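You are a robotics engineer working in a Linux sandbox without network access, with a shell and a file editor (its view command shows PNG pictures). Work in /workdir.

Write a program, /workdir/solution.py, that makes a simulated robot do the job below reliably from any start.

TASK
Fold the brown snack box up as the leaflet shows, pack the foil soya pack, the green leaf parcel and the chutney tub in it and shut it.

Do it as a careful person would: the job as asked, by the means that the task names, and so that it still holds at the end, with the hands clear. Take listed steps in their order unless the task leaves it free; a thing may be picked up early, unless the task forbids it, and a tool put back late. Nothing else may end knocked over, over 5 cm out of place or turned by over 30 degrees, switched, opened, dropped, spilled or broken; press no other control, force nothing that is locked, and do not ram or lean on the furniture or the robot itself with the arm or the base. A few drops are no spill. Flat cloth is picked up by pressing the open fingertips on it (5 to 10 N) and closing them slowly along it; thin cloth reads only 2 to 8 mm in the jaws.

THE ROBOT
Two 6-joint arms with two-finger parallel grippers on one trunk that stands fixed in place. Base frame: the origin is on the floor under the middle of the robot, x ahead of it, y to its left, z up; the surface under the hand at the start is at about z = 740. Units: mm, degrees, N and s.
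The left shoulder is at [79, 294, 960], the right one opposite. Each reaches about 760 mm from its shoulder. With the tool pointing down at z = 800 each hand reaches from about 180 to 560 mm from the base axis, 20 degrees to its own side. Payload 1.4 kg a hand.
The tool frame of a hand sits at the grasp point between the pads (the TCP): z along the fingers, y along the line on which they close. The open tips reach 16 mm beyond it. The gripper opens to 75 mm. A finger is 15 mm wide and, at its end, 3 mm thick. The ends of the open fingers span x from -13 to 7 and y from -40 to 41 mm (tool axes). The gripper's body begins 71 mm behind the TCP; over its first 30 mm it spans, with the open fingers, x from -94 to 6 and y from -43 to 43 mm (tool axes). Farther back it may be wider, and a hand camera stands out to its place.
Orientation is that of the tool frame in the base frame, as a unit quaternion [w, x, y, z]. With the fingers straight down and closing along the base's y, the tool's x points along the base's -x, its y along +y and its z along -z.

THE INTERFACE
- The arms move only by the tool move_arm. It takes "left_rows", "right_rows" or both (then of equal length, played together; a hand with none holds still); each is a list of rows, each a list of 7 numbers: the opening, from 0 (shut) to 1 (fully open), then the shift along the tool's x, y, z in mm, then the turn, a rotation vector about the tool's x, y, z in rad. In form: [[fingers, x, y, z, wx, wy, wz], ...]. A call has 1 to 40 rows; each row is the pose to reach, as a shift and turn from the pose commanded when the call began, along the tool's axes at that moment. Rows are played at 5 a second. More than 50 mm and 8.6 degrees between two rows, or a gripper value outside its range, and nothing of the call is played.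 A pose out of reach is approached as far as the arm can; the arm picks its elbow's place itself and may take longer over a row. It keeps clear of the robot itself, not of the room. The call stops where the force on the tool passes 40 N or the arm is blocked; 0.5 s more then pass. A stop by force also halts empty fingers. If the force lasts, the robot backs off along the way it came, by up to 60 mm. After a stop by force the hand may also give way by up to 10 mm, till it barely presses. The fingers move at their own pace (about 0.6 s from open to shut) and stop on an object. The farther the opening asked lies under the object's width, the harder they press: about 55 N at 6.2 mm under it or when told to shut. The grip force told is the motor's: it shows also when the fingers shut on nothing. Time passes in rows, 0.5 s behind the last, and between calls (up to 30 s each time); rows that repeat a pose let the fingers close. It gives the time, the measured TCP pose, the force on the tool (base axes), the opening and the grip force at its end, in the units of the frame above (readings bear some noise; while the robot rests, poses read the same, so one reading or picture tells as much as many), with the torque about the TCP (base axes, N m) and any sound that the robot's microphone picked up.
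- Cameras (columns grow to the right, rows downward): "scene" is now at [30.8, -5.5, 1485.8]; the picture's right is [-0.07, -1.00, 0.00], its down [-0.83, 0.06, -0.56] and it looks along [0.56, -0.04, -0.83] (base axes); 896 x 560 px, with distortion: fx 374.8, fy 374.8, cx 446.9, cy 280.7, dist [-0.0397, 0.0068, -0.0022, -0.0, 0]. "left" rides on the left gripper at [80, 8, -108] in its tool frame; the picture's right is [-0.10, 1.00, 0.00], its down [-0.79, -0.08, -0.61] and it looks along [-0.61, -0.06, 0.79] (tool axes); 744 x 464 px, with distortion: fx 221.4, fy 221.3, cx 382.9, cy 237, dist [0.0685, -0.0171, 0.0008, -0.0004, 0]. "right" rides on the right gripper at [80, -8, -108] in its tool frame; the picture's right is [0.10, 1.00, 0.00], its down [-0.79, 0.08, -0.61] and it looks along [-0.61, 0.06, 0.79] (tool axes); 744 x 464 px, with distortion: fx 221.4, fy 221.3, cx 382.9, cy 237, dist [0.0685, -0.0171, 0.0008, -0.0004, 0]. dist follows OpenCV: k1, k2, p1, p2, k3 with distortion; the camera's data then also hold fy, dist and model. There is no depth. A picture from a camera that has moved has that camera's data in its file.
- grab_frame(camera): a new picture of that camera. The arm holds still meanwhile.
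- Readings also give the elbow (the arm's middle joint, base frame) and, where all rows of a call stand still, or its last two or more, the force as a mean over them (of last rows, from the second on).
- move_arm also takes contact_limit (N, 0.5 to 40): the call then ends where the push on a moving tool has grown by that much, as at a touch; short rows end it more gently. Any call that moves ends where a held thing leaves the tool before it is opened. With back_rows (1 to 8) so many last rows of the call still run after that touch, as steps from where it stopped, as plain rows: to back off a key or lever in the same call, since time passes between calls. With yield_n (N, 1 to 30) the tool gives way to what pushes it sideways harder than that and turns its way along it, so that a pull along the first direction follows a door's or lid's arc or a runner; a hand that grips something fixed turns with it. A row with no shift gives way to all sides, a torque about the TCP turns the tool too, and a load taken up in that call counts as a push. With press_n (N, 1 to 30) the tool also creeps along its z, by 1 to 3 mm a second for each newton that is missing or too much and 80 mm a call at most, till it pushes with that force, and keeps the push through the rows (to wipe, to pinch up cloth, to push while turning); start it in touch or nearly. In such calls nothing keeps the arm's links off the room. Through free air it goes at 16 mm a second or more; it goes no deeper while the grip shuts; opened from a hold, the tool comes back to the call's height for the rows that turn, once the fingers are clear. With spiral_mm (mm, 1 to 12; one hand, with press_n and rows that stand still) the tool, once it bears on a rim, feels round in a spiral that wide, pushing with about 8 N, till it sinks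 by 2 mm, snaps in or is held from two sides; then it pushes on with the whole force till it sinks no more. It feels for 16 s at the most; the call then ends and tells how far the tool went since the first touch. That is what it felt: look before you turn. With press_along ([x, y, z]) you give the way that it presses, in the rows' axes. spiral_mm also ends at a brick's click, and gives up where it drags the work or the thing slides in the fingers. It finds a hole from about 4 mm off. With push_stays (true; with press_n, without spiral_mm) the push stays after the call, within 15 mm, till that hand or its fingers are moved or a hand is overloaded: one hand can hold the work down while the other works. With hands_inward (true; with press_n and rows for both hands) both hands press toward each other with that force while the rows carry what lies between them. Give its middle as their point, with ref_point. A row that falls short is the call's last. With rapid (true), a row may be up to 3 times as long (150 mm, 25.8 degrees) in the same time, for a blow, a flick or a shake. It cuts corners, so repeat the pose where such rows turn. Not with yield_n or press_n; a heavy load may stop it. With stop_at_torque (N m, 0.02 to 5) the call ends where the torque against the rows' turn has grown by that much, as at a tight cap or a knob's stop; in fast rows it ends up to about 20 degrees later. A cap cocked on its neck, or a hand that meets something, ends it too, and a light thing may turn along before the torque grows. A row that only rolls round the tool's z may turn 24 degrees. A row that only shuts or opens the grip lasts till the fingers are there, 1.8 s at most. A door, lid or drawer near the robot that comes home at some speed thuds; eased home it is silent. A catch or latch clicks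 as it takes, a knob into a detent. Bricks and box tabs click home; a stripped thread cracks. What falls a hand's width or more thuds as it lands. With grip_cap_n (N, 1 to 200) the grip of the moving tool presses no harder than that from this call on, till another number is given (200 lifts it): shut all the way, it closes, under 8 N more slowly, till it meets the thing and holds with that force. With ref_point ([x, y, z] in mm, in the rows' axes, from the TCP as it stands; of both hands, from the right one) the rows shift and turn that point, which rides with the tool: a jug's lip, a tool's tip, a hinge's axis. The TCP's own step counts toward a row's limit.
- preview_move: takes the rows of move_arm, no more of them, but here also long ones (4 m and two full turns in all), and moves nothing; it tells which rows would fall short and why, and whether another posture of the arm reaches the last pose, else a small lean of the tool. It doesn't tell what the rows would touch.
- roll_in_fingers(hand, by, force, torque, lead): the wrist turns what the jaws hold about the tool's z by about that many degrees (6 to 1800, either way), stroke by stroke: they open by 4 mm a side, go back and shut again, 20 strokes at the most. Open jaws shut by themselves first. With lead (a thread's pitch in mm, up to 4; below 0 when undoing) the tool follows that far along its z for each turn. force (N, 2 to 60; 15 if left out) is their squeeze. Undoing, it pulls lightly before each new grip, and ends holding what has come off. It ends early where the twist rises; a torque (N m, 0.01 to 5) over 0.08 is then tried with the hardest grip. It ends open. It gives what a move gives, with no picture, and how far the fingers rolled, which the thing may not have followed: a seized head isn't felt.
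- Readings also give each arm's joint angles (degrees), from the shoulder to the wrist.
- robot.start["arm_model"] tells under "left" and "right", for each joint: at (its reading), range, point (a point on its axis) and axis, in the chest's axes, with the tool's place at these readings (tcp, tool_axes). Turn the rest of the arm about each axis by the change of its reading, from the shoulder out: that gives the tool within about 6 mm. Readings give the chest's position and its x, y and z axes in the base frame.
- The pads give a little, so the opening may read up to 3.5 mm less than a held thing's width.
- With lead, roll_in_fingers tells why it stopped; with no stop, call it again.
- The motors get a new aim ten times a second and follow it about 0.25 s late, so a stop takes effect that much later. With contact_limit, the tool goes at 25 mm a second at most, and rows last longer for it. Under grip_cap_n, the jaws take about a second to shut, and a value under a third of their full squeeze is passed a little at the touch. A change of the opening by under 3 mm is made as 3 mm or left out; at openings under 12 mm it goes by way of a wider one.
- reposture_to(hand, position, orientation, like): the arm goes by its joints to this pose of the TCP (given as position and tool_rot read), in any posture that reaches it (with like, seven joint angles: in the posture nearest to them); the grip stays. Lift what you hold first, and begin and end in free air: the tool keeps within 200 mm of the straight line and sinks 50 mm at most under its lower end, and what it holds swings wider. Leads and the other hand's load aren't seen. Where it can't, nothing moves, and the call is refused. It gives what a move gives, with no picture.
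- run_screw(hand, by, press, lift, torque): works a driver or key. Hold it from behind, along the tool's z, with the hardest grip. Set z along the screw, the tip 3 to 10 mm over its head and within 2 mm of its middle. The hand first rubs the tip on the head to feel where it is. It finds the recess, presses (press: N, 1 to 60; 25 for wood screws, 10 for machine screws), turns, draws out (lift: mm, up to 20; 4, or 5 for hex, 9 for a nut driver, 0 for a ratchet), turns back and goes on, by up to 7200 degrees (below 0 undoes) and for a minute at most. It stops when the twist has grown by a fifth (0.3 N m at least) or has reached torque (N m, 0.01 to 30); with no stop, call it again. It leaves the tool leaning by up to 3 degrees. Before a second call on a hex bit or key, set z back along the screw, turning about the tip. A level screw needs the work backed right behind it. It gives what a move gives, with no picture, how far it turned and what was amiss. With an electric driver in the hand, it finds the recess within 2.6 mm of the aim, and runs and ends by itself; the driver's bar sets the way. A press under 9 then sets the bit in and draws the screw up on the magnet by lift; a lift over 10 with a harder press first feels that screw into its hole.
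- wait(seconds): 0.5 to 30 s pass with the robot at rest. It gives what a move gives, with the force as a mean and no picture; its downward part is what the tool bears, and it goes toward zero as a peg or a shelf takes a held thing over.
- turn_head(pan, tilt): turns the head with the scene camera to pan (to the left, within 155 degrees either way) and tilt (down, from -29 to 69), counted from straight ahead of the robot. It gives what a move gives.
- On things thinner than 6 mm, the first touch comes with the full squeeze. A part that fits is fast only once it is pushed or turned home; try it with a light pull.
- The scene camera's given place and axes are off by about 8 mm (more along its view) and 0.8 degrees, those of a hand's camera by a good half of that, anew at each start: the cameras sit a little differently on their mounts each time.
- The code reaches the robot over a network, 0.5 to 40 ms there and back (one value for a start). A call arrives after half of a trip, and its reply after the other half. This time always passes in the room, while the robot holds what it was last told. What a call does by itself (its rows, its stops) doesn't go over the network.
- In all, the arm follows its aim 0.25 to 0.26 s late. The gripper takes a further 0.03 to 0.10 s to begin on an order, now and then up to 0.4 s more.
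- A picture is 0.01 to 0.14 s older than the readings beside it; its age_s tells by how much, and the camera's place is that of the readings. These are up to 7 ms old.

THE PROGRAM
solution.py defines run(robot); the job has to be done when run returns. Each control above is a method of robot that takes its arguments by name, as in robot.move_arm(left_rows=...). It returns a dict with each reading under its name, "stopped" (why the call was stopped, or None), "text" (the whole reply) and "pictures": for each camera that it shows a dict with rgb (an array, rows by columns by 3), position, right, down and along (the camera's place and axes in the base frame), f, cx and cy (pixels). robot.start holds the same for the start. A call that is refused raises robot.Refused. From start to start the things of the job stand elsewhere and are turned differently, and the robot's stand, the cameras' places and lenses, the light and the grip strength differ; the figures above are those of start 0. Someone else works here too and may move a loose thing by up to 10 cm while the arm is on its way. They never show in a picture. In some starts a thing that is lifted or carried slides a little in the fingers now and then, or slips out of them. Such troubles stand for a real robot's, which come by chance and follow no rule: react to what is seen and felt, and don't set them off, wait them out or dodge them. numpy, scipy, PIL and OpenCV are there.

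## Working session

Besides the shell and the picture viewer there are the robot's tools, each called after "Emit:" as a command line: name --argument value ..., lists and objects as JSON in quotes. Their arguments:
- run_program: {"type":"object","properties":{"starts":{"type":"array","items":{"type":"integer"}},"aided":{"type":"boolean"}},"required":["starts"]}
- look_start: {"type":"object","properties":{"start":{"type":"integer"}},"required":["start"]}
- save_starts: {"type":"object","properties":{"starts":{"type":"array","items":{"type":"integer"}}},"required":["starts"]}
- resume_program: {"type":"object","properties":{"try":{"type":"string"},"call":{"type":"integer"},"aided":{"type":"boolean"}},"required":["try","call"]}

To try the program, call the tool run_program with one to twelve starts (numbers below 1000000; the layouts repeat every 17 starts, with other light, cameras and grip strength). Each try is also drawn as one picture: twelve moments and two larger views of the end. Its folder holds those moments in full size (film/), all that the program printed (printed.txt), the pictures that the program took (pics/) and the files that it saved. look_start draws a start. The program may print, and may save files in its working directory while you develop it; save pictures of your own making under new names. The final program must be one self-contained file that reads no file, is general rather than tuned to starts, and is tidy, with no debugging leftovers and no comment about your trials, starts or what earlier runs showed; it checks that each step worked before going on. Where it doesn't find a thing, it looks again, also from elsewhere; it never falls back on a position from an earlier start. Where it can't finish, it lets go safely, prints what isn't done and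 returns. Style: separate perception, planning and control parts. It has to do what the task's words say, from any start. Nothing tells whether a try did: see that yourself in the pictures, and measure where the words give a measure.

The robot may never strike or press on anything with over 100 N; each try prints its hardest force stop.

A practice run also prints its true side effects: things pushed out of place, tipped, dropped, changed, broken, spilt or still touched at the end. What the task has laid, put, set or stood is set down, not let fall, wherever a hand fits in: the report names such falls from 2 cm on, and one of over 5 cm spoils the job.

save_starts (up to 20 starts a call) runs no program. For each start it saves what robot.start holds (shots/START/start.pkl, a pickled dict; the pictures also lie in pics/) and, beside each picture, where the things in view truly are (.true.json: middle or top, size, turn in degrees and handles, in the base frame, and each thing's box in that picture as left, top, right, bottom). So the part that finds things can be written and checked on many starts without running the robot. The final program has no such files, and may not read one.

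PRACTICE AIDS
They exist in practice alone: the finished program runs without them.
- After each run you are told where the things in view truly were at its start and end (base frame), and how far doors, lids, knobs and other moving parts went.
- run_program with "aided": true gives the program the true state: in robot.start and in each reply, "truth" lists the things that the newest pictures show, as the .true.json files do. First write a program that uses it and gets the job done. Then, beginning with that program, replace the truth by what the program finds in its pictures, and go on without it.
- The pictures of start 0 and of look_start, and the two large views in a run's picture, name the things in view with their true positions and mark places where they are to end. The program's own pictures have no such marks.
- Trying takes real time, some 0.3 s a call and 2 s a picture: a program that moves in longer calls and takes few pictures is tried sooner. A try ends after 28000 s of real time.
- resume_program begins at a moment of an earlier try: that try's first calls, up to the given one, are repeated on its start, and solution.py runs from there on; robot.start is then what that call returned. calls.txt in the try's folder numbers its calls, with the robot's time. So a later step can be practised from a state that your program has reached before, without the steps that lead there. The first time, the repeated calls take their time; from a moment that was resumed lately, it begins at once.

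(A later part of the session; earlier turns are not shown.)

```bash
cd /workdir; cat src/e_control.py
```

```text
# ======================================================================================
# Control
# ======================================================================================

class Interrupted(Failed):
    """A manoeuvre was broken off: a move stopped early, a grasp missed or something was not in its place."""


def read_pose(reply, hand):
    w, x, y, z = reply[hand + "_tool_rot"]
    return Pose(reply[hand + "_position"], Rotation.from_quat([x, y, z, w]).as_matrix())


class Arm:
    """Turns aims into commands for one soft arm, allowing for its calibration, friction and load."""

    GIVE = np.array([0.06, 0.06, 0.06, 0.1, 0.1, 0.1])  # bending that the motors do not read

    def __init__(self, hand, reply):
        self.hand = hand
        self.command = read_pose(reply, hand)
        self.calibration = ArmCalibration(hand, self.command.inverse() @ Picture(reply["pictures"][hand]).camera)
        self.friction = np.array([0.2, 0.6, 0.5, 0.35, 0.35, 0.3])  # degrees by which each joint trails
        self.drift, self.trim = np.zeros(6), np.zeros(3)
        self.read(reply)
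        self.aim = Aim(self.command(TIP), self.command.R, self.width)

    def read(self, reply):
        self.q = arm_joints(self.hand, read_pose(reply, self.hand))[0]
        self.width = float(reply[self.hand + "_gripper_width"])

    @property
    def strain(self):
        """How far each joint is held back from its command by something other than friction."""
        strain = arm_joints(self.hand, self.command)[0] - self.q
        return strain - np.clip(strain, -self.friction, self.friction)

    @property
    def pose(self):
        return self.calibration.true_pose(self.q - self.GIVE * self.strain)

    def commands(self, path):
        """The poses and openings to command so that the tool follows a path of aims."""
        commands, before = [], self.calibration.joints_for(self.aim.tool)
        for aim in path:
            q = self.calibration.joints_for(aim.tool)
            self.drift = np.clip(self.drift + (q - before) / 0.3, -1, 1)
            strain = load_strain(self.hand, q, aim.point, aim.force, aim.moment)
            pose = arm_chain(self.hand, q + strain * (1 + self.GIVE) + self.drift * self.friction)[0]
            commands.append((pose.shifted(self.trim), 0.0 if aim.shut else aim.opening))
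            before, self.aim = q, aim
        return commands

    def rows(self, commands):
        steps = [(opening, self.command.step_to(pose)) for pose, opening in commands]
        self.command = commands[-1][0]
        return [[float(np.clip(opening / JAW_SPAN, 0, 1)), *step[:3].tolist(), *np.radians(step[3:]).tolist()]
                for opening, step in steps]

    def miss(self):
        """The shift that would bring the aimed point of the tool to its place."""
        return self.aim.place - self.pose(self.aim.point)

    def unloaded(self):
        """The aim that leaves the tool where it is, exerting nothing."""
        self.aim, self.trim = self.aim.shifted(self.trim), np.zeros(3)
        return self.aim.relaxed(place=self.pose(self.aim.point), R=self.pose.R,
                                opening=self.width if self.aim.shut else self.aim.opening)

    def rest_where_it_is(self):
        self.aim, self.drift = self.unloaded(), np.zeros(6)

    def learn_friction(self):
        """After a move through free air, the joints trail by their friction alone."""
        trail = arm_joints(self.hand, self.command)[0] - self.q
        self.friction = np.clip(self.friction + 0.15 * self.drift * (trail - self.drift * self.friction), 0.1, 1.5)


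class Arms:
    """Moves both arms through aims. It offers a manoeuvre the same methods as a rehearsal does."""

    def __init__(self, robot):
        self.robot = robot
        self.arm = {hand: Arm(hand, robot.start) for hand in HANDS}
        self.room = Room({hand: arm.calibration for hand, arm in self.arm.items()})
        self.head_error = Pose()
        self.landmarks = {}
        self.clicks = 0

    def __getitem__(self, hand):
        return self.arm[hand]

    def note(self, reply):
        for arm in self.arm.values():
            arm.read(reply)
        self.clicks += str(reply.get("heard")).count("click")
        return reply

    def picture(self, camera):
        data = self.robot.grab_frame(camera=camera)["pictures"][camera]
        if camera in HANDS:
            return Picture(data, self[camera].calibration.camera(self[camera].q))
        picture = Picture(data)
        picture.camera = picture.camera @ self.head_error
        return picture

    def jump(self, hand, aim):
        """Go by the joints through free air; this also sets the command anew."""
        arm = self[hand]
        pose = arm_chain(hand, arm.calibration.joints_for(aim.tool))[0]
        x, y, z, w = Rotation.from_matrix(pose.R).as_quat().tolist()
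        self.note(self.robot.reposture_to(hand=hand, position=pose.p.tolist(), orientation=[w, x, y, z]))
        arm.command, arm.aim, arm.trim = pose, aim, np.zeros(3)

    def play(self, paths, carrying=False, **options):
        """Play paths of aims. If card shifts in the jaws or a row falls a little short, the rest follows."""
        todo = [dict(zip(paths, step)) for step in zip(*(self[hand].commands(path) for hand, path in paths.items()))]
        interruptions = 0
        while todo:
            todo = self.in_short_rows(todo)
            rows = {hand + "_rows": self[hand].rows([step[hand] for step in todo[:40]]) for hand in todo[0]}
            reply = self.note(self.robot.move_arm(**rows, **options))
            trouble = reply["stopped"] or "; ".join(f"{key}: {reply[key]}" for key in reply if "out of reach" in key)
            if not trouble:
                todo = todo[40:]
                continue
            idle = {hand: (arm.command, 0.0 if arm.aim.shut else arm.aim.opening)
                    for hand, arm in self.arm.items() if hand not in todo[0] and arm.aim is not PARKING[hand]}
            for hand, arm in self.arm.items():  # a stop takes the load off both arms
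                arm.command = read_pose(reply, hand)
            row, short = re.search(r"row (\d+)", trouble), re.search(r"short by ([\d.]+) mm", trouble)
            harmless = float(short[1]) <= 8 if short else "left the tool" in trouble and not carrying
            interruptions += 1
            if not harmless or interruptions > 8:
                for arm in self.arm.values():
                    arm.rest_where_it_is()
                raise Interrupted(trouble)
            done = min(int(row[1]) if row else 40, len(todo)) - (not short)
            todo = [{**idle, **step} for step in todo[done:]] or [idle] * len(idle)

    def in_short_rows(self, steps):
        """Steps (a pose and an opening for each hand), split where one would be too long for a row."""
        rows, before = [], {hand: (self[hand].command, None) for hand in steps[0]}
        for step in steps:
            changes = {hand: before[hand][0].step_to(pose) for hand, (pose, _) in step.items()}
            parts = 1 + int(max(max(np.linalg.norm(c[:3]) / 47, np.linalg.norm(c[3:]) / 8.2) for c in changes.values()))
            rows += [{hand: (before[hand][0].nudged(changes[hand] * (part + 1) / parts), step[hand][1]) for hand in step}
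                     for part in range(parts)]
            before = step
        return rows

    def move(self, routes, step=25.0, turn=6.0, hold=0, **options):
        """Lead each hand through its list of aims; the hands reach their n-th aims together."""
        paths = {hand: [self[hand].aim] for hand in routes}
        for leg in zip(*routes.values()):
            pairs = [(paths[hand][-1], aim) for hand, aim in zip(routes, leg)]
            count = 1
            for start, end in pairs:
                change = start.tool.step_to(end.tool)
                load = np.linalg.norm((end.force - start.force) / [2.5, 2.5, 6])
                count = max(count, np.linalg.norm(change[:3]) / step + load, np.linalg.norm(change[3:]) / turn + load)
            count = int(np.ceil(count))
            for path, (start, end) in zip(paths.values(), pairs):
                path += [start.toward(end, (k + 1) / count) for k in range(count)]
        self.play({hand: path[1:] + path[-1:] * hold for hand, path in paths.items()}, **options)

    def go(self, hand, *aims, **options):
        self.move({hand: aims}, **options)

    def settle(self, hand, along=(X, Y, Z), tolerance=1.5):
        """Work off what is left between the aim and the true place, unless something is in the way."""
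        arm, along, trim = self[hand], np.array(along), self[hand].trim
        for _ in range(5):
            if np.abs(along @ arm.miss()).max() < tolerance:
                return
            arm.trim = np.clip(arm.trim + 0.7 * along @ arm.miss() @ along, -12, 12)
            self.play({hand: [arm.aim]})
        if np.abs(along @ arm.miss()).max() > 2 * tolerance:
            arm.trim = (arm.trim + trim) / 2

    def reach(self, hand, aim):
        """Set the jaws and go to an aim through free air."""
        arm = self[hand]
        if arm.aim.shut or abs(arm.aim.opening - aim.opening) > 2:
            self.go(hand, arm.aim.about(TIP).opened(aim.opening), grip_cap_n=200)
        arm.aim, arm.trim = arm.aim.shifted(arm.trim), np.zeros(3)
        self.play({hand: plan_transit(self.room, hand, arm.aim, aim, self[OTHER[hand]].aim)})

    def grasp(self, hand, aim, cap):
        self.go(hand, aim, hold=6, grip_cap_n=cap)
        if not max(0.8, aim.opening - 8) < self[hand].width < aim.opening + 8:
            raise Interrupted(f"the {hand} hand missed its grasp")

    def unloaded(self, hand):
        return self[hand].unloaded()

    def wait(self, seconds):
        self.note(self.robot.wait(seconds=seconds))

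    def clicked(self, times):
        return self.clicks >= times

    def need(self, **_):
        """What a manoeuvre needs has been seen to in its rehearsal."""

    def confirm(self, hand):
        """Make sure that nothing was moved while the hand was on its way."""
        for picture in (self.picture(hand), self.picture("scene")):
            for name, points in self.landmarks.items():
                if picture.shows("bare table", points).sum() >= 4:
                    raise Interrupted(f"the {name} has moved")

    def locate(self, hand, item):
        """A thing's place as the camera of the hand above it sees it."""
        seen = find_items(self.picture(hand), self.room.table).get(item.name)
        if not seen:
            return item
        step = item.foot.step_to(seen.foot)
        if np.hypot(*step[:2]) > 16 or abs(wrap(step[5], 180)) > 14:
            raise Interrupted(f"the {item.name} has moved")
        return Item(item.name, item.foot.nudged([*step[:2], 0, 0, 0, wrap(step[5], 180)]))

    def back_out(self):
        """Take all load off, let go and draw both hands back from where they are."""
        for hand, arm in self.arm.items():
            if arm.aim.touching is not None:
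                with suppress(Interrupted):
                    self.go(hand, arm.unloaded())
        for hand, arm in self.arm.items():
            for way in (-arm.pose.R[:, 2], Z, unit(Z + SIDE[hand] * Y)):
                with suppress(Interrupted):
                    if arm.aim.touching is not None:
                        free = arm.unloaded().opened(min(JAW_SPAN, arm.width + 22 * arm.aim.shut))
                        self.go(hand, free, hold=2, grip_cap_n=40)
                        self.go(hand, free.shifted(60 * way + 15 * Z, touching=None), step=12)

    def park(self):
        away = [hand for hand in HANDS if self[hand].aim is not PARKING[hand]]
        for hand in sorted(away, key=lambda hand: -SIDE[hand] * self[hand].aim.place[1]):
            self.reach(hand, PARKING[hand])
            self.jump(hand, PARKING[hand])
```

```bash
cd /workdir; cat src/b_perception.py
```

```text
# ======================================================================================
# Perception
# ======================================================================================

class Picture:
    """A camera picture with its lens model. Without a better pose, it takes the one the robot gives."""

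    TABLE_COLOUR = np.float32([80, 104, 88])  # light and colour cast are scaled to give this

    def __init__(self, data, camera=None):
        self.focal = np.array([data["f"], data.get("fy", data["f"])], float)
        self.centre = np.array([data["cx"], data["cy"]], float)
        self.dist = np.array(data.get("dist", np.zeros(5)), float)
        axes = np.array([data["right"], data["down"], data["along"]], float).T
        self.camera = camera or Pose(data["position"], Rotation.from_matrix(axes).as_matrix())
        rgb = cv2.GaussianBlur(np.asarray(data["rgb"], np.float32), (0, 0), 0.7)
        greenish = (rgb[..., 1] > np.max(rgb * [1.14, 0, 1], 2) + 3) & (rgb[..., 2] > 0.65 * rgb[..., 1])
        self.rgb = rgb * self.TABLE_COLOUR / np.median(rgb[greenish], 0) if greenish.mean() > 0.02 else rgb
        red, green = self.rgb[..., 0], self.rgb[..., 1]
        self.warmth = (red - green) / (red + green + 20)  # above 0 on card, below 0 on the table
        self.light = np.log(red + green + 30)

    @cached_property
    def masks(self):
        red, green, blue = np.moveaxis(self.rgb, 2, 0)
        leaf = (green > 1.25 * red) & (green > 1.7 * blue)
        table = (self.warmth < -0.06) & (blue < 1.1 * green) & (green > 40) & ~leaf
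        pale = (self.warmth > -0.05) & (blue > 0.73 * red) & (green > 120)
        card = (self.warmth > 0.055) & (self.warmth < 0.25) & ~pale
        return {"leaf": leaf, "table": table, "pale": pale, "card": card, "red": self.warmth > 0.25,
                "bare table": cv2.erode(table.astype(np.uint8), disc(7))}

    def shows(self, colour, points):
        """Whether the picture has this colour at each point."""
        return sample(self.masks[colour].astype(np.float32), self.project(points)) > 0.5

    def project(self, points, camera=None):
        """The pixels of points; those that are not in front of the camera land far outside."""
        local = (camera or self.camera).inverse()(points)
        in_front = local[..., 2] > 0.42 * np.linalg.norm(local, axis=-1)
        depth = np.where(in_front, local[..., 2], np.inf)
        x, y = local[..., 0] / depth, local[..., 1] / depth
        k1, k2, p1, p2, k3 = self.dist
        r2 = x * x + y * y
        scale = 1 + r2 * (k1 + r2 * (k2 + r2 * k3))
        bent = np.stack([x * scale + 2 * p1 * x * y + p2 * (r2 + 2 * x * x),
                         y * scale + p1 * (r2 + 2 * y * y) + 2 * p2 * x * y], -1)
        return np.where(in_front[..., None], bent * self.focal + self.centre, -1000.0)

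    def image_normals(self, points, along, outward, camera=None):
        """Pixels of edge points, and the directions in the picture that lead out across the edge."""
        pixels, ahead, beside = self.project([points, points + along, points + outward], camera)
        tangent, normal = unit(ahead - pixels), beside - pixels
        return pixels, unit(normal - tangent * dot(normal, tangent))


def sample(image, pixels, order=1):
    return map_coordinates(image, [pixels[..., 1], pixels[..., 0]], order=order, cval=0)


def robust_fit(residuals, x, prior, scale, rounds=4):
    """Gauss-Newton with Cauchy weights and a zero-mean prior. Gives the fit and its covariance."""
    x = np.array(x, float)
    stiffness = np.diag(1 / np.square(np.asarray(prior, float)))
    for _ in range(rounds):
        r = residuals(x)
        J = np.stack([(residuals(x + step) - r) / 0.01 for step in np.eye(len(x)) * 0.01], 1)
        weighted = J / (1 + (r / scale)**2)[:, None]
        covariance = np.linalg.inv(weighted.T @ J + stiffness)
        x -= covariance @ (weighted.T @ r + stiffness @ x)
    return x, covariance


def card_edges(picture, pixels, normals, reach):
    """Where card gives way to table along each normal, and whether it does."""
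    steps = np.arange(-reach - 3, reach + 3.1, 0.5)
    lines = sample(picture.warmth, pixels[:, None] + normals[:, None] * steps[:, None])
    inner, outer = lines[:, :-12], lines[:, 12:]
    fall = np.where((inner > 0.03) & (outer < -0.04), lines[:, 4:-8] - lines[:, 8:-4], 0)
    rows, best = np.arange(len(pixels)), fall.argmax(1)
    inner, outer = inner[rows, best, None], outer[rows, best, None]
    cover = np.clip((lines[rows[:, None], best[:, None] + np.arange(13)] - outer) / (inner - outer + 1e-9), 0, 1)
    offset = steps[best] + (cover.sum(1) - 0.5) / 2
    return pixels + normals * offset[:, None], fall[rows, best] > 0.04


def locate_camera(picture, guess, prior=(20, 20, 20, 6, 6, 6), reaches=(26, 16, 8, 4, 3, 2)):
    """A camera's pose in the frame of the flat blank and its covariance, or None."""
    points, outward = outline_samples()
    points[:, 2] = CARD * (np.sum((guess.p - points) * outward, 1) < 0)
    x = np.zeros(6)
    for reach in reaches:
        pixels, normals = picture.image_normals(points, np.cross(Z, outward), outward, guess.nudged(x))
        edges, found = card_edges(picture, pixels, normals, reach)
        if found.sum() < 60:
            return None

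        def misses(x):
            return np.sum((picture.project(points[found], guess.nudged(x)) - edges[found]) * normals[found], 1)

        x, covariance = robust_fit(misses, x, prior, 0.3 + reach / 8)
    if np.mean(np.abs(misses(x)) < 1) < 0.75:
        return None
    return guess.nudged(x), covariance


def locate_mount(pictures, guess):
    """A hand camera's true pose in its tool frame, from the outline of the open fingers."""
    corners = np.array([(6, 56.6, -35), (6, 44.6, -4), (6, 42.1, 15), (7.6, 38.3, 16), (7.6, 39.7, 16),
                        (7.6, 37.5, 16), (-5.7, 37.5, 16), (-31.2, 37.5, -20)]) - [1.5, 0, 0.8]
    points, along = [], []
    for side in (1, -1):
        finger = corners * [1, side, 1]
        for a, b, count in ((0, 1, 8), (1, 2, 8), (4, 3, 3), (5, 6, 5), (6, 7, 12)):
            points += [finger[a] + t * (finger[b] - finger[a]) for t in np.linspace(0.2, 0.8, count)]
            along += [side * unit(finger[b] - finger[a])] * count
    points, along = np.array(points), np.array(along)
    picture = pictures[0]
    brightness = np.mean([p.rgb.max(2) for p in pictures], 0)
    x = np.zeros(6)
    for reach in (22, 14, 8, 4, 3):
        pixels = picture.project(points, guess.nudged(x))
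        normals = unit(picture.project(points + along, guess.nudged(x)) - pixels)[:, ::-1] * [-1, 1]
        steps = np.arange(-reach, reach + 0.1, 0.25)
        lines = sample(brightness, pixels[:, None] + normals[:, None] * steps[:, None], order=3)
        edges = pixels + normals * steps[np.gradient(lines, axis=1).argmax(1), None]
        x, _ = robust_fit(lambda x: 2 * np.sum((picture.project(points, guess.nudged(x)) - edges) * normals, 1),
                          x, [5, 5, 5, 0.4, 0.4, 0.4], reach / 2)
    return guess.nudged(x)


class ArmCalibration:
    """Tells where a tool truly is from where its motors read it.

    The model has an offset for each joint, an error of the arm's root, give under the arm's own
    weight and a correction of the camera's mount. It is fitted to views of the flat blank.
    """

    PRIOR = np.r_[[2.5] * 6, 16, 10, 2, 0.4, 1.0, 1.0, 0.7, 6.0, [1.2] * 3, [0.2] * 3]
    SCATTER = np.diag(np.square([0.7, 0.7, 0.7, 0.15, 0.15, 0.15]))

    def __init__(self, hand, mount):
        self.hand, self.mount = hand, mount
        self.params = np.zeros(len(self.PRIOR))
        self.views = []

    def sag(self, q, params):
        tool, points, axes = arm_chain(self.hand, q)
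        return -np.cross(axes, tool([-25, 0, -100]) - points)[:, 2] / 1000 * np.repeat(params[12:14], 3)

    def true_pose(self, q, params=None):
        params = self.params if params is None else params
        tool = arm_chain(self.hand, q + params[:6] + self.sag(q, params))[0]
        root = Pose(arm_root(self.hand))
        return root.nudged(params[6:12]) @ root.inverse() @ tool

    def unbent_joints(self, tool):
        """The readings for a true pose of the tool if the arm had no weight, and their margin."""
        root = Pose(arm_root(self.hand))
        return arm_joints(self.hand, root @ root.nudged(self.params[6:12]).inverse() @ tool, self.params[:6])

    def joints_for(self, tool):
        """The readings at which the tool is truly at this pose."""
        q = self.unbent_joints(tool)[0]
        return q - self.sag(q, self.params)

    def camera(self, q, params=None):
        params = self.params if params is None else params
        return self.true_pose(q, params) @ self.mount.nudged(params[14:])

    def add_view(self, q, camera, covariance):
        whitening = np.linalg.inv(np.linalg.cholesky(0.25 * covariance + self.SCATTER))
        self.views.append((q, camera, whitening))

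        def misses(params):
            return np.concatenate([w @ seen.step_to(self.camera(at, params)) for at, seen, w in self.views])

        for scale in (100, 3):
            self.params, _ = robust_fit(misses, self.params, self.PRIOR, scale, rounds=1)


def disc(diameter):
    return cv2.getStructuringElement(cv2.MORPH_ELLIPSE, (int(diameter) | 1,) * 2)


def contours(mask):
    """The outlines of a mask's patches, the largest first."""
    found = cv2.findContours(mask.astype(np.uint8), cv2.RETR_EXTERNAL, cv2.CHAIN_APPROX_NONE)[0]
    return sorted(found, key=cv2.contourArea, reverse=True)


class TopView:
    """A picture as seen from straight above, for things at one height over the table."""

    STEP, CORNER = 1.5, np.array([100.0, -850.0])

    def __init__(self, picture, height=0.0):
        self.picture = picture
        cells = np.stack(np.meshgrid(np.arange(560), np.arange(1000)), -1)
        self.points = np.insert(self.CORNER + self.STEP * cells, 2, TABLE_Z + height, axis=-1)

    def mask(self, colour):
        return self.picture.shows(colour, self.points)

    def cleaned(self, mask, widest_gap, least_width):
        mask = cv2.morphologyEx(mask.astype(np.uint8), cv2.MORPH_CLOSE, disc(widest_gap / self.STEP))
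        return cv2.morphologyEx(mask, cv2.MORPH_OPEN, disc(least_width / self.STEP)) > 0

    def outlines(self, mask):
        return [np.float32(self.CORNER + self.STEP * contour[:, 0]) for contour in contours(mask)]


def enclosing_rectangle(outline):
    """The pose (x along its length), length and width of the least rectangle round an outline."""
    middle, (first, second), yaw = cv2.minAreaRect(outline)
    return on_table(*middle, wrap(yaw + 90 * (first < second), 180)), max(first, second), min(first, second)


def find_table(picture):
    """The space over and under the table's top, or None."""
    view = TopView(picture)
    patches = [patch for patch in view.outlines(view.cleaned(view.mask("table"), 0, 15)) if cv2.contourArea(patch) > 3e4]
    if not patches:
        return None
    pose, length, width = enclosing_rectangle(np.vstack(patches))
    return Block(pose, (length, width, 1000))


def find_leaflet(picture, table):
    """The leaflet's board, which leans back from its lower edge; or None."""
    view = TopView(picture)
    patches = view.outlines(view.cleaned(view.mask("pale") & (table.distances(view.points) < 0), 12, 0))
    if not patches or cv2.contourArea(patches[0]) < 1e4:
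        return None
    hull = cv2.approxPolyDP(cv2.convexHull(patches[0]), 5, True)[:, 0]
    left, right = max(zip(hull, np.roll(hull, -1, 0)), key=lambda edge: edge[0][1] - edge[1][1])
    board = on_table(*(left + right) / 2, atan2(*(left - right)[::-1]) - 90) @ Pose(R=rotation(Y, 30))
    return Block(board @ Pose((70, 0, 150)), (150, np.linalg.norm(left - right) + 20, 320))


def find_blank(picture, table):
    """The rough pose of the flat blank, or None."""
    view = TopView(picture)
    patches = view.outlines(view.cleaned(view.mask("card") & (table.distances(view.points) < 5), 12, 20))
    if not patches or cv2.contourArea(patches[0]) < 8e4:
        return None
    middle, _, _ = enclosing_rectangle(patches[0])
    return on_table(*middle.p[:2], wrap(middle.yaw - 90, 180)) @ Pose(-(INNER_END + FLAP_END) / 2 * Y)


def find_items(picture, table):
    """The things to pack that the picture shows whole, by name."""
    tops, middles = TopView(picture, ITEM_HEIGHT - 2), TopView(picture, ITEM_HEIGHT / 2)
    red = tops.mask("red")
    lid = tops.cleaned(red, 0, 22)
    label = (tops.mask("pale") | red) & (cv2.dilate(lid.astype(np.uint8), disc(5)) == 0)
    masks = {TUB: lid, SOYA: tops.cleaned(label, 10, 12), LEAF: middles.cleaned(middles.mask("leaf"), 12, 12)}
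    items = {}
    for name, mask in masks.items():
        for pose, *size in map(enclosing_rectangle, tops.outlines(mask)):
            if np.abs(np.subtract(size, ITEM_SIZES[name])).max() < 20 and table.distances(pose.p) < 0:
                items.setdefault(name, Item(name, on_table(*pose.p[:2], 0) if name == TUB else pose))
    return items


class BoxView:
    """Compares a model of the box with one picture."""

    RIM = Rim(6.0)

    def __init__(self, picture):
        self.picture = picture
        over_table = np.zeros(picture.warmth.shape, np.uint8)
        patches = [patch for patch in contours(picture.masks["table"]) if cv2.contourArea(patch) > 1500]
        if patches:
            cv2.fillConvexPoly(over_table, cv2.convexHull(np.vstack(patches)), 1)
        self.evidence = np.where(picture.masks["pale"], -1, np.clip((picture.warmth - 0.01) / 0.07, -1, over_table))

    def cover(self, box):
        """The area of card less the area of table within the box's silhouette."""
        silhouette = np.zeros(self.evidence.shape, np.uint8)
        corners = box.pose([np.resize(corners, (6, 3)) for _, _, corners in box.parts])
        for panel, pixels in zip(PANELS.values(), self.picture.project(corners)):
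            if pixels.min() > -1000:
                cv2.fillConvexPoly(silhouette, np.int32(16 * pixels[:len(panel.corners)]), 1, shift=4)
        left, top, width, height = cv2.boundingRect(silhouette)
        window = np.s_[top:top + height, left:left + width]
        return np.sum(self.evidence[window] * silhouette[window])

    def visible_edges(self, box):
        """Which points of the rim the camera sees, their pixels and their normals in the picture."""
        points, along, outward = self.RIM.of(box)
        at_point, at_camera = box.offsets(points), box.offsets([self.picture.camera.p])
        share = at_point[:, :1] / (at_point[:, :1] - at_camera[:, :1] + 1e-9)
        crossing = (at_point + share * (at_camera - at_point))[:, 1:].max(1)
        hidden = (share[:, 0] > 0) & (share[:, 0] < 1) & (np.abs(at_point[:, 0]) > 2) & (crossing < 1)
        flat = np.array([box.angles[name] < 25 for name in PANELS])[self.RIM.owner]
        seen = ~(hidden.any(0) | (flat & self.RIM.on_crease))
        return seen, *self.picture.image_normals(points[seen], along[seen], outward[seen])

    def edge_strength(self, pixels, normals, reach):
        """Steps along each normal, and how much the picture looks like an edge of card there."""
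        steps = np.arange(-reach - 1, reach + 1.1, 0.5)
        line = pixels[:, None] + normals[:, None] * steps[:, None]
        warmth, light = sample(self.picture.warmth, line), sample(self.picture.light, line)
        cooling = np.maximum(warmth[:, :-4] - warmth[:, 4:], 0)
        return steps[2:-2], np.hypot(cooling / 0.07, (light[:, :-4] - light[:, 4:]) / 0.2)

    def agreement(self, box):
        """For each visible point of the rim: above 0 where the picture bears it out."""
        steps, strength = self.edge_strength(*self.visible_edges(box)[1:], 1.5)
        return np.max(np.tanh(strength**2) * (1 - (steps / 2.5)**2), 1) - 0.3

    def edge_misses(self, box, reach):
        """Finds the edges near the box's rim. Gives a function that tells by how much a box misses them."""
        seen, pixels, normals = self.visible_edges(box)
        steps, strength = self.edge_strength(pixels, normals, reach)
        weights = (strength / (strength.max(1, keepdims=True) + 1e-9))**6 + 1e-9
        weights *= np.abs(steps - steps[strength.argmax(1), None]) < 1.3
        edges = pixels + normals * (weights @ steps / weights.sum(1))[:, None]
        trust = np.clip(strength.max(1) - 0.4, 0, 1)
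        return lambda other: trust * dot(self.picture.project(self.RIM.of(other)[0][seen]) - edges, normals)[:, 0]


class BoxTracker:
    """Fits the pose and the creases of the box to pictures from several cameras."""

    MOVES = np.array([[x, y, 0, 0, 0, turn / 3] for x, y, turn in np.vstack([np.eye(3), -np.eye(3)])])

    def __init__(self, pictures):
        self.views = [BoxView(picture) for picture in pictures]

    def cover(self, box):
        return sum(view.cover(box) for view in self.views)

    def agreement(self, box):
        return np.concatenate([view.agreement(box) for view in self.views])

    def score(self, box):
        return self.cover(box) / 8 + self.agreement(box).sum()

    def slide_to_fit(self, box, steps):
        for step in steps:
            while True:
                best = max([box] + [box.moved(box.pose.nudged(step * move)) for move in self.MOVES], key=self.cover)
                if best is box:
                    break
                box = best
        return box

    def refine(self, box, free, reaches):
        def changed(x):
            return Box(box.pose.nudged([x[0], x[1], 0, 0, 0, x[2]]),
                       {**box.angles, **{name: box.angles[name] + turn for name, turn in zip(free, x[3:])}})

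        x = np.zeros(3 + len(free))
        for reach in reaches:
            measures = [view.edge_misses(changed(x), reach) for view in self.views]
            x, _ = robust_fit(lambda x: np.concatenate([misses(changed(x)) for misses in measures]),
                              x, [10, 10, 4] + [4] * len(free), 0.3 + reach / 6, rounds=2)
        return changed(x)

    def track(self, box, doubts=()):
        """The box as it is now, from what it should be. Each doubt lists angles that some creases may have."""
        for measure, steps in ((self.cover, (32, 16, 8)), (self.cover, (8, 4, 2)), (self.score, ())):
            for guesses in doubts:
                box = max([box] + [box.folded(angles) for angles in guesses], key=measure)
            box = self.refine(self.slide_to_fit(box, steps), [], (3,))
        return self.refine(box, [name for guesses in doubts for name in guesses[0]], (3, 2, 1.5))
```

```bash
cd /workdir/dev; cat build.py w.py dry.py L T S.py; cat fake.py | head -80
```

```text
import sys,glob,base64,zlib,pickle,os
# build.py experiment.py [try mark]
os.chdir('/workdir')
s=''.join(open(f).read() for f in sorted(glob.glob('src/?_*.py')))
if len(sys.argv)>1:
    st=None
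    if len(sys.argv)>2:
        d=glob.glob(f'runs/{sys.argv[2]}*')[0];b=open(f'{d}/state_{sys.argv[3]}.pkl','rb').read();st=base64.b64encode(zlib.compress(b));print(d,'call',pickle.loads(b)[0])
    s+=open('dev/dbg.py').read()+f'\nSTATE={st!r}\n'+''.join(open('dev/'+f).read() for f in sys.argv[1].split(','))
compile(s,'solution.py','exec');open('solution.py','w').write(s)
# dry run of whole job on a layout with a kinematic dummy: dry.py layout [first_step [last_step]]
from S import *
import os
def layout(s):
    T={}
    for cam in('scene','left','right'):
        for t in json.load(open(f'../shots/{s}/pics/000_{cam}.true.json'))['things']: T[t['name']]=t
    f=[f for f in sorted(glob.glob('../runs/*/pics/004_scene.png')) if int(f.split('start')[1].split('/')[0])%17==s]
    p=loadpic(f[-1][:-4] if f else f'../shots/{s}/pics/000_scene');tb=find_table(p);t=T['brown snack box']
    return tb,find_leaflet(p,tb),Box(on_table(*t['centre'][:2],t['yaw']+180)),{n:Item(n,on_table(*T[n]['centre'][:2],wrap(T[n]['yaw'],180)*(n!=TUB))) for n in ITEM_SIZES}
class Dummy:
    class Refused(Exception): pass
    def __init__(s): s.P={h:PARKING[h].tool for h in HANDS};s.W={h:75 for h in HANDS};s.start={**s.rep(),'pictures':pickle.load(open('../shots/0/start.pkl','rb'))['pictures']};s.n=s.rows=0
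    def rep(s):
        r={'stopped':None}
        for h in HANDS:
            x,y,z,w=Rotation.from_matrix(s.P[h].R).as_quat();r.update({h+'_position':s.P[h].p,h+'_tool_rot':[w,x,y,z],h+'_gripper_width':s.W[h]})
        return r
    def move_arm(s,**k):
        s.n+=1
        for h in HANDS:
            if h+'_rows' in k: r=np.array(k[h+'_rows'][-1]);s.P[h]=s.P[h].nudged(np.r_[r[1:4],np.degrees(r[4:])]);s.W[h]=J.arms[h].aim.opening;n=len(k[h+'_rows'])
        s.rows+=n;return s.rep()
    def reposture_to(s,hand,position,orientation): w,x,y,z=orientation;s.P[hand]=Pose(position,Rotation.from_quat([x,y,z,w]).as_matrix());return s.rep()
    def wait(s,**k): return s.rep()

def look(job,*c):
    job.arms.park();job.room.things={**{n:i for n,i in job.items.items() if not job.is_inside(i)},'leaflet':job.leaflet}
_co=Job.carry_out
def carry_out(job,plan,creases=()):
    if plan.penalty>float(os.environ.get('Q',-1)) or plan.clearance<0: print('  ',show(plan),flush=True)
    else: print('  ',plan.manoeuvre.__name__[:5],end='')
    S=plan.settings;m=plan.manoeuvre;b=job.room.box
    for n,i in job.items.items():
        if job.is_inside(i): job.items[n]=Item(n,plan.outcome.pose@b.pose.inverse()@i.foot)
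    i=S.get('item')
    if m is set_aside: job.items[i.name]=Item(i.name,on_table(S['x']+S['x_shift'],S['y'],S['turn']*(i.name!=TUB)))
    if m is rake: job.items[i.name]=Item(i.name,i.foot.shifted((S['stroke']-12)*rotation(Z,S['veer'])@unit(([380,300,0]-i.foot.p)*[1,1,0])))
    if m is pack: u,v,w=SLOTS[i.name];job.items[i.name]=Item(i.name,b.pose@Pose((u,v,0),rotation(Z,w)))
    if m is pry: a=b.angles[S['name']];plan.outcome=b.folded({S['name']:16 if a<8 else 31 if a<25 else 66})
    if m is crease_over: plan.outcome=plan.outcome.folded({n:-12 for n in carried_by([S['name']])[1:]})
    _co(job,plan,creases)
    if m is roll_front_wall: job.arms.clicks=2
_pt=plan_transit
def pt(room,hand,start,end,other):
    path=_pt(room,hand,start,end,other);g=room.gaps(hand,[a.relaxed(touching=None,box=end.box) for a in [start]+path],[other]);k=min(g,key=lambda k:g[k].min())
    if g[k].min()<-2 and g[k].argmin()>0: print(f'      transit {hand} {k} {g[k].min():.0f} at {g[k].argmin()}/{len(path)}')
    return path
import S;S.plan_transit=pt
Job.look=look;Job.carry_out=carry_out;Arms.confirm=lambda *a:None;Arms.locate=lambda s,h,i:i;Arms.settle=lambda *a,**k:None
def setup(s):
    global J
    J=Job(Dummy());J.room.table,J.leaflet,J.room.box,J.items=layout(s)
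    for h in HANDS: J.arms.jump(h,PARKING[h]);J.arms[h].friction*=0
    J.look();return J
if __name__=='__main__':
  for s in map(int,sys.argv[1].split(',')):
    setup(s);t0=time.time();o=J.room.table.outline;print('LAYOUT',s,'table',o[:,0].min().round(),o[:,1].max().round(),'leaflet',J.leaflet.pose((-70,0,-150))[:2].round(),round(J.leaflet.pose.yaw),round(J.leaflet.size[1]))
    try:
        for name,step in J.steps()[1:int(sys.argv[2]) if len(sys.argv)>2 else None]: step()
    except Failed as e: print('FAILED',e)
    print('   calls',J.robot.n,'rows',J.robot.rows,'cpu',round(time.time()-t0))
#!/bin/bash
d=$(ls -d /workdir/runs/* | sort | tail -1); echo $d; cat $d/log.txt
#!/bin/bash
# T [run] [from] [to]: compact trace
d=$(ls -d /workdir/runs/${1}* | sort | tail -1)
awk -v a=${2:-0} -v b=${3:-99999} '{n=($1=="#")?$2:($1=="miss")?n:$1} n>=a && n<=b' $d/trace.txt | sed -z 's/\n    miss/ m/g' | grep -v "\(settle\|reach\|back_out\) .*w[0-9.]* *\( m.*\)\?$" | sed 's/ [a-z_]*:/ :/; s/  */ /g; s/\[ /[/g' | cut -c1-170
import glob,pickle,json,sys,time,os
_s="".join(open(f).read() for f in sorted(glob.glob("/workdir/src/?_*.py")));open("/tmp/all.py","w").write(_s);exec(compile(_s,"/tmp/all.py","exec"))
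_d=open('/workdir/dev/dbg.py').read();exec(_d[:_d.index('PICS={}')])
from PIL import Image
def loadpic(path):
    c=json.load(open(path+'.json'));c['rgb']=np.array(Image.open(path+'.png').convert('RGB'));return Picture(c)
def rdir(run): return sorted(glob.glob(f'/workdir/runs/{int(run):03d}*'))[0]
def state(run,n): return dec(pickle.load(open(f'{rdir(run)}/state_{n}.pkl','rb'))[1])[0]
def load(path):
    d=dec(open(path,'rb').read());d['pics']=[Picture(*v) for v in d['views']];return d
import sys,pickle,json,runpy,io,contextlib
from lib0 import *
from scipy.spatial.distance import cdist
def seg(a,b,r0,r1,n): return [list(np.array(a)*(1-t)+np.array(b)*t)+[r0*(1-t)+r1*t] for t in np.linspace(0,1,n)]
def spheres(h,p,R,g):
    S=[];w=37.5*g
    for s in(-1,1):
        S+=seg([0,s*(w+1.5),12],[-8,s*(w+15),-58],5,16,7)+seg([-20,s*(w+5),-12],[-75,s*(w+12),-60],6,15,5)+[[-42,s*(w+14),-58,16]]
    for x in(-12,-44,-76):
        for y in(-26,0,26): S.append([x,y,-86,19])
    S+=seg([-44,0,-120],[-44,0,-180],34,34,3)+seg([0,0,-125],[70,0,-120],10,10,4)+[[88,0,-118,24]]
    S=np.array(S,float); S[:,:3]=p+S[:,:3]@R.T
    s=1 if h=='left' else -1
    q,_=ik(h,p,R); az=np.radians(-s*q[0]); er=np.array([np.cos(az),np.sin(az),0])
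    dirn=lambda a: er*np.sin(np.radians(a))+Z*np.cos(np.radians(a))
    sh=np.array([60,300*s,960])+20*er; el=sh+264*dirn(q[1]); J=el+252.2*dirn(q[1]+q[2]-13.77); W=J+74*dirn(q[1:4].sum())
    A=seg(J,W+45*dirn(q[1:4].sum()-90),42,36,3)+seg(el+55*dirn(q[1]+q[2]-90),J,45,40,6)+seg(sh,el,45,50,5)
    return np.vstack([S,A])
def clear(L,Rr):
    a,b=spheres('left',*L),spheres('right',*Rr)
    return (cdist(a[:,:3],b[:,:3])-a[:,3:]-b[:,3]).min()
def plate(h,p,R,g):
    a=spheres(h,p,R,g)[:-5]
    d=np.hypot(np.maximum(a[:,0]-150,0),np.maximum(np.abs(a[:,2]-888)-10,0))-a[:,3]
    return d.min()
class Fake:
    class Refused(Exception): pass
    def __init__(s,n):
        s.start=pickle.load(open(f'/workdir/shots/{n}/start.pkl','rb'))
        s.start['truth']=json.load(open(f'/workdir/shots/{n}/pics/000_scene.true.json'))['things']
        s.c={h:(np.array(s.start[h+'_position']),q2R(s.start[h+'_tool_rot']),1) for h in('left','right')}; s.n=0
    def rd(s):
        s.n+=1
        d=dict(s.start)
        for h,(p,R,g) in s.c.items(): d[h+'_position']=list(p); d[h+'_tool_rot']=R2q(R); d[h+'_gripper_width']=75*g
        return d
    def chk(s,L):
        m=np.array([[ik('left',*c['left'][:2])[1],ik('right',*c['right'][:2])[1],clear(c['left'],c['right']),min(plate(h,*c[h]) for h in c)] for c in L]).min(0)
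        if min(m[:2])<3 or min(m[2:])<12:
            import traceback
            ln=[f.line for f in traceback.extract_stack() if f.name=='run'][-1]
            print('call',s.n+1,'ikL,ikR,clear,plate',m,ln[:110],file=sys.stderr)
    def reposture_to(s,hand,position,orientation,**k):
        s.c[hand]=(np.array(position),q2R(orientation),s.c[hand][2]); s.chk([s.c]); return s.rd()
    def move_arm(s,left_rows=None,right_rows=None,**k):
        L=[]
        for i in range(len(left_rows or right_rows)):
            c=dict(s.c)
            for h,rows in(('left',left_rows),('right',right_rows)):
                if rows:
                    p,R,g=s.c[h]; r=np.array(rows[i]); c[h]=(p+R@r[1:4],R@Rot.from_rotvec(r[4:]).as_matrix(),r[0])
            L.append(c)
        s.chk(L); s.c=L[-1]; return s.rd()
    def wait(s,**k): return s.rd()
    def grab_frame(s,**k): return s.rd()
    def turn_head(s,**k): return s.rd()
if __name__=='__main__':
    f=Fake(int(sys.argv[1]))
    with contextlib.redirect_stdout(io.StringIO()):
        runpy.run_path('/workdir/solution.py')['run'](f)
    print('calls',f.n)
```

```bash
cd /workdir/dev; cat dbg.py; echo ------; cat w.py; echo -----; cat wc.py one.py step.py
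```

```text
import pickle,base64,zlib,traceback,time,io
np.set_printoptions(precision=1,suppress=True,linewidth=200)
SH={'right side':'RS','left side':'LS','right front ear':'RFE','left front ear':'LFE','right back ear':'RBE','left back ear':'LBE','front wall':'FW','wall top':'WT','inner wall':'IW','back wall':'BW','lid':'LID','right lid wing':'RW','left lid wing':'LW','lid flap':'FL'}
KEY={k.replace('lid ',''):v for k,v in SH.items()}
CHEAT=False;SAVE=True;LASTSTEP=99
def short(n): return KEY.get(n) or (''.join(w[0] for w in n.split()).upper() if ' ' in n else n)
def show(plan):
    o=[]
    for k,v in plan.settings.items():
        d=(plan.manoeuvre.__kwdefaults__ or {}).get(k)
        if k=='room' or (isinstance(d,Near) and abs(d.best-v)<3): continue
        if k=='item': o.append('%s(%d,%d,%d)'%(v.name.split()[1],*v.foot.p[:2],v.foot.yaw))
        elif isinstance(v,Pose): o.append('->(%d,%d,%d)'%(*v.p[:2],v.yaw))
        elif isinstance(v,str): o.append(short(v))
        elif np.isscalar(v): o.append(f'{k}{v:.0f}')
    return f"{plan.manoeuvre.__name__} {' '.join(o)} P{plan.penalty:.0f} "+' '.join(f'{short(k)}:{g:.0f}' for k,g in sorted(plan.gaps.items(),key=lambda kv:kv[1])[:3] if g<4)
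class Spy:
    def __init__(s,r,n=0):
        s.r=r;s.start=r.start;s.Refused=r.Refused;s.n=n;s.T={};s.fresh={};s.log=[];s.job=None;s.t=0;s.G=Pose();s.last={};s.see(r.start);s.f=open('log.txt','w');s.f2=open('trace.txt','w')
    def see(s,r):
        s.t=r.get('t',s.t)
        for t in r.get('truth',[]):
            k=t['name'].replace('brown snack box ','');k=SH.get(k,k);s.T[k]=t;s.fresh[k]=s.n
    def __getattr__(s,k):
        def f(**kw):
            try: r=getattr(s.r,k)(**kw)
            except s.Refused as e: s.n+=1;say('! refused',k,e);raise
            s.n+=1;s.see(r)
            for a,v in r.items():
                if not a.startswith(('left_','right_','chest','head','left joints','right joints')) and a not in('text','t','truth','pictures','stops so far') and not a.startswith('stopped in') and v: say('!',where(),a,str(v)[:130])
            s.log.append((s.n,k,{a:v for a,v in r.items() if a not in('pictures','text')}))
            if k in('move_arm','wait'):
                hs=[h for h in HANDS if h+'_rows' in kw]
                print(s.n,where(),*[f"{h[0].upper()}{len(kw[h+'_rows'])} F{np.round(r[h+'_ft_force']).astype(int)} w{r[h+'_gripper_width']:.1f}" for h in hs],boxs(),changed(),file=s.f2,flush=True)
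            return r
        return f
MAN=set()
def where():
    st=[f for f in traceback.extract_stack() if 'self.perform' not in f.line and f.name in MAN|{'back_out','park','calibrate','settle','reach','release','take_hold','steady','lift_off','pick_up','put_down'}]
    return '/'.join(f.name[:9]+(':%d'%(f.lineno-globals()[f.name].__code__.co_firstlineno) if f.name in globals() else '') for f in st)
def say(*a):
    t=' '.join(f'{x:.1f}' if isinstance(x,float) else str(x) for x in (SPY.n,)+a)
    print(t,file=SPY.f,flush=True);print('#',t,file=SPY.f2,flush=True)
def ang(k): return SPY.T[k]['now'] if k in SPY.T else float('nan')
def changed():
    o=[]
    for k in SH.values():
        if k in SPY.T and abs(ang(k)-SPY.last.get(k,0))>1.5: SPY.last[k]=ang(k);o.append(f'{k}={ang(k):.0f}')
    for k in ITEM_SIZES:
        if k in SPY.T and np.abs(np.subtract(SPY.T[k]['centre'],SPY.last.get(k,0))).max()>3: SPY.last[k]=SPY.T[k]['centre'];o.append('%s(%d,%d,%d,t%d)'%(k.split()[1],*SPY.G(SPY.last[k]),SPY.T[k].get('tilt',0)))
    return ' '.join(o)
def tbox():
    b=SPY.T['brown snack box'];return on_table(*b['centre'][:2],b['yaw']+180)
def boxs():
    b=SPY.T.get('brown snack box')
    if not b: return ''
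    P=SPY.G@tbox();v=np.r_[P.p[:2],b['centre'][2],P.yaw,b['tilt']]
    if np.abs(v-SPY.last.get('box',0)).max()<1.5: return ''
    SPY.last['box']=v;return '@(%d,%d,%d,%d,t%d)'%tuple(v)
def tB(): return Box(SPY.G@tbox(),{k:ang(v) for k,v in KEY.items() if v in SPY.T})
def titems(): return {k:Item(k,SPY.G@on_table(*SPY.T[k]['centre'][:2],wrap(SPY.T[k]['yaw'],180)*(k!=TUB))) for k in ITEM_SIZES if k in SPY.T}
class Enc(pickle.Pickler):
    def persistent_id(s,o):
        if isinstance(o,Spy): return ('spy',)
        if isinstance(o,type) and globals().get(o.__name__) is o and o.__module__==Pose.__module__: return ('cls',o.__name__)
        for h in HANDS:
            if o is PARKING[h]: return ('park',h)
class Dec(pickle.Unpickler):
    def persistent_load(s,p): return globals().get('SPY') if p[0]=='spy' else globals()[p[1]] if p[0]=='cls' else PARKING[p[1]]
def enc(o): b=io.BytesIO();Enc(b).dump(o);return b.getvalue()
def dec(b): return Dec(io.BytesIO(b)).load()
def mark():
    pickle.dump((SPY.n,enc((SPY.job,SPY.G,SPY.step)),SPY.T),open(f'state_{SPY.n}.pkl','wb'))
PICS={}
_pi=Picture.__init__
def pi(self,data,camera=None): _pi(self,data,camera);self.data=data
Picture.__init__=pi
_pic=Arms.picture
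def pic(self,camera):
    p=_pic(self,camera);PICS[camera]=p;return p
Arms.picture=pic
def dump(name,cams,**more):
    if SAVE: open(f'{name}_{SPY.n:04d}.pkl','wb').write(enc(dict(views=[({k:(np.array(v) if k=='rgb' else v) for k,v in dict(PICS[c].data).items()},PICS[c].camera) for c in cams],true=SPY.T and tB(),items=titems(),table=SPY.job.room.table,**more)))
_look=Job.look
def look(job,*creases,**k):
    prior=job.room.box;t0=time.process_time();_look(job,*creases,**k);b=job.room.box
    dump('look',('scene',*HANDS),prior=prior,creases=creases,est=b)
    names=[n for c in creases for n in guesses_for(c)[0]];o=['(%d,%d,%d)'%(*b.pose.p[:2],b.pose.yaw)]
    if SPY.T:
        t=tB();e=t.pose.step_to(b.pose)[[0,1,5]]
        if np.abs(e*[1,1,2]).max()>2: o.append(f'ERR{e}')
        for n in KEY:
            bad=bool(abs(b.angles[n]-t.angles[n])>5)
            if n in names or abs(b.angles[n]-t.angles[n])>9: o.append(f'{KEY[n]}={b.angles[n]:.0f}'+(f'/{t.angles[n]:.0f}'+'*'*(n in names))*bad)
        for n,i in titems().items():
            if n not in job.items: o.append(n.split()[1]+' unseen')
            elif np.linalg.norm(job.items[n].foot.p-i.foot.p)>6: o.append(n.split()[1]+f' off{(job.items[n].foot.p-i.foot.p)[:2]}')
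        if CHEAT: job.room.box=t;job.note_things(PICS['scene'])
    else: o+=[f'{KEY[n]}={b.angles[n]:.0f}' for n in names]
    say('  look',*o);mark()
Job.look=look
_run=Plan.run
def prun(plan,arms):
    if isinstance(arms,Rehearsal): return _run(plan,arms)
    MAN.add(plan.manoeuvre.__name__);say(show(plan))
    try: return _run(plan,arms)
    except Exception as e: say('! INT',str(e)[:100]);raise
Plan.run=prun
_conf=Arms.confirm
def conf(self,hand):
    try: _conf(self,hand)
    except Interrupted: dump('confirm',('scene',hand),landmarks=self.landmarks);raise
Arms.confirm=conf
_loc=Arms.locate
def loc(self,hand,item):
    try:
        r=_loc(self,hand,item);t=titems().get(item.name)
        say('  locate','unseen' if r is item else item.foot.step_to(r.foot)[[0,1,5]],'err',t and t.foot.step_to(r.foot)[[0,1,5]]);return r
    finally: dump('locate',(hand,),item=item)
Arms.locate=loc
def whole(job):
    for k,(name,step) in enumerate(job.steps()):
        if SPY.step<=k<=LASTSTEP:
            SPY.step=k;step()
            if k==0:
                if SPY.T: SPY.G=job.room.box.pose@tbox().inverse()
                L=job.leaflet;say('ready views',*[len(job.arms[h].calibration.views) for h in HANDS],'G',SPY.T and tbox().step_to(job.room.box.pose)[[0,1,5]],'leaflet',L and np.r_[L.pose((-70,0,-150))[:2],L.pose.yaw,L.size[1]].round());mark()
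    say('DONE')
experiment=whole
def run(robot):
    global SPY
    if STATE:
        n,j,T=pickle.loads(zlib.decompress(base64.b64decode(STATE)));SPY=Spy(robot,n);SPY.T={**T,**SPY.T};job,SPY.G,SPY.step=dec(j)
    else: SPY=Spy(robot);job=Job(SPY);SPY.step=0
    SPY.job=job
    try: experiment(job)
    except Exception as e:
        say('FAILED',repr(e)[:150],[] if isinstance(e,Failed) else [f'{f.name}:{f.line[:60]}' for f in traceback.extract_tb(e.__traceback__)[-4:]])
    pickle.dump(SPY.log,open('log.pkl','wb'));SPY.last={};say('end t=%d cpu=%d'%(SPY.t,time.process_time()),boxs(),changed())
------
-----
CHEAT=True
class Enough(Exception): pass
_pf=Job.perform
def pf(job,*a,**k): _pf(job,*a,**k);raise Enough
Job.perform=pf
CHEAT=True
_mv=Arms.move
def mv(self,routes,**k):
    n=len(next(iter(routes.values())))
    if any(f.name in('reach','steady') for f in traceback.extract_stack()) or n>25: return _mv(self,routes,**k)
    for i in range(n):
        _mv(self,{h:[r[i]] for h,r in routes.items()},**{**k,'hold':k.get('hold',0)*(i==n-1)})
        C=self.room.box.pose.R
        print('    miss',*[np.round(C.T@self[h].miss()).astype(int) for h in routes],file=SPY.f2)
Arms.move=mv
```

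```bash
cd /workdir/dev; python build.py w.py; (OMP_NUM_THREADS=1 Q=0 python dry.py 10,11 2 > /tmp/dry1011.txt 2>&1 &) ; df -h /workdir | tail -1
```

```text
/dev/vda        252G  3.0G   79G   4% /
```

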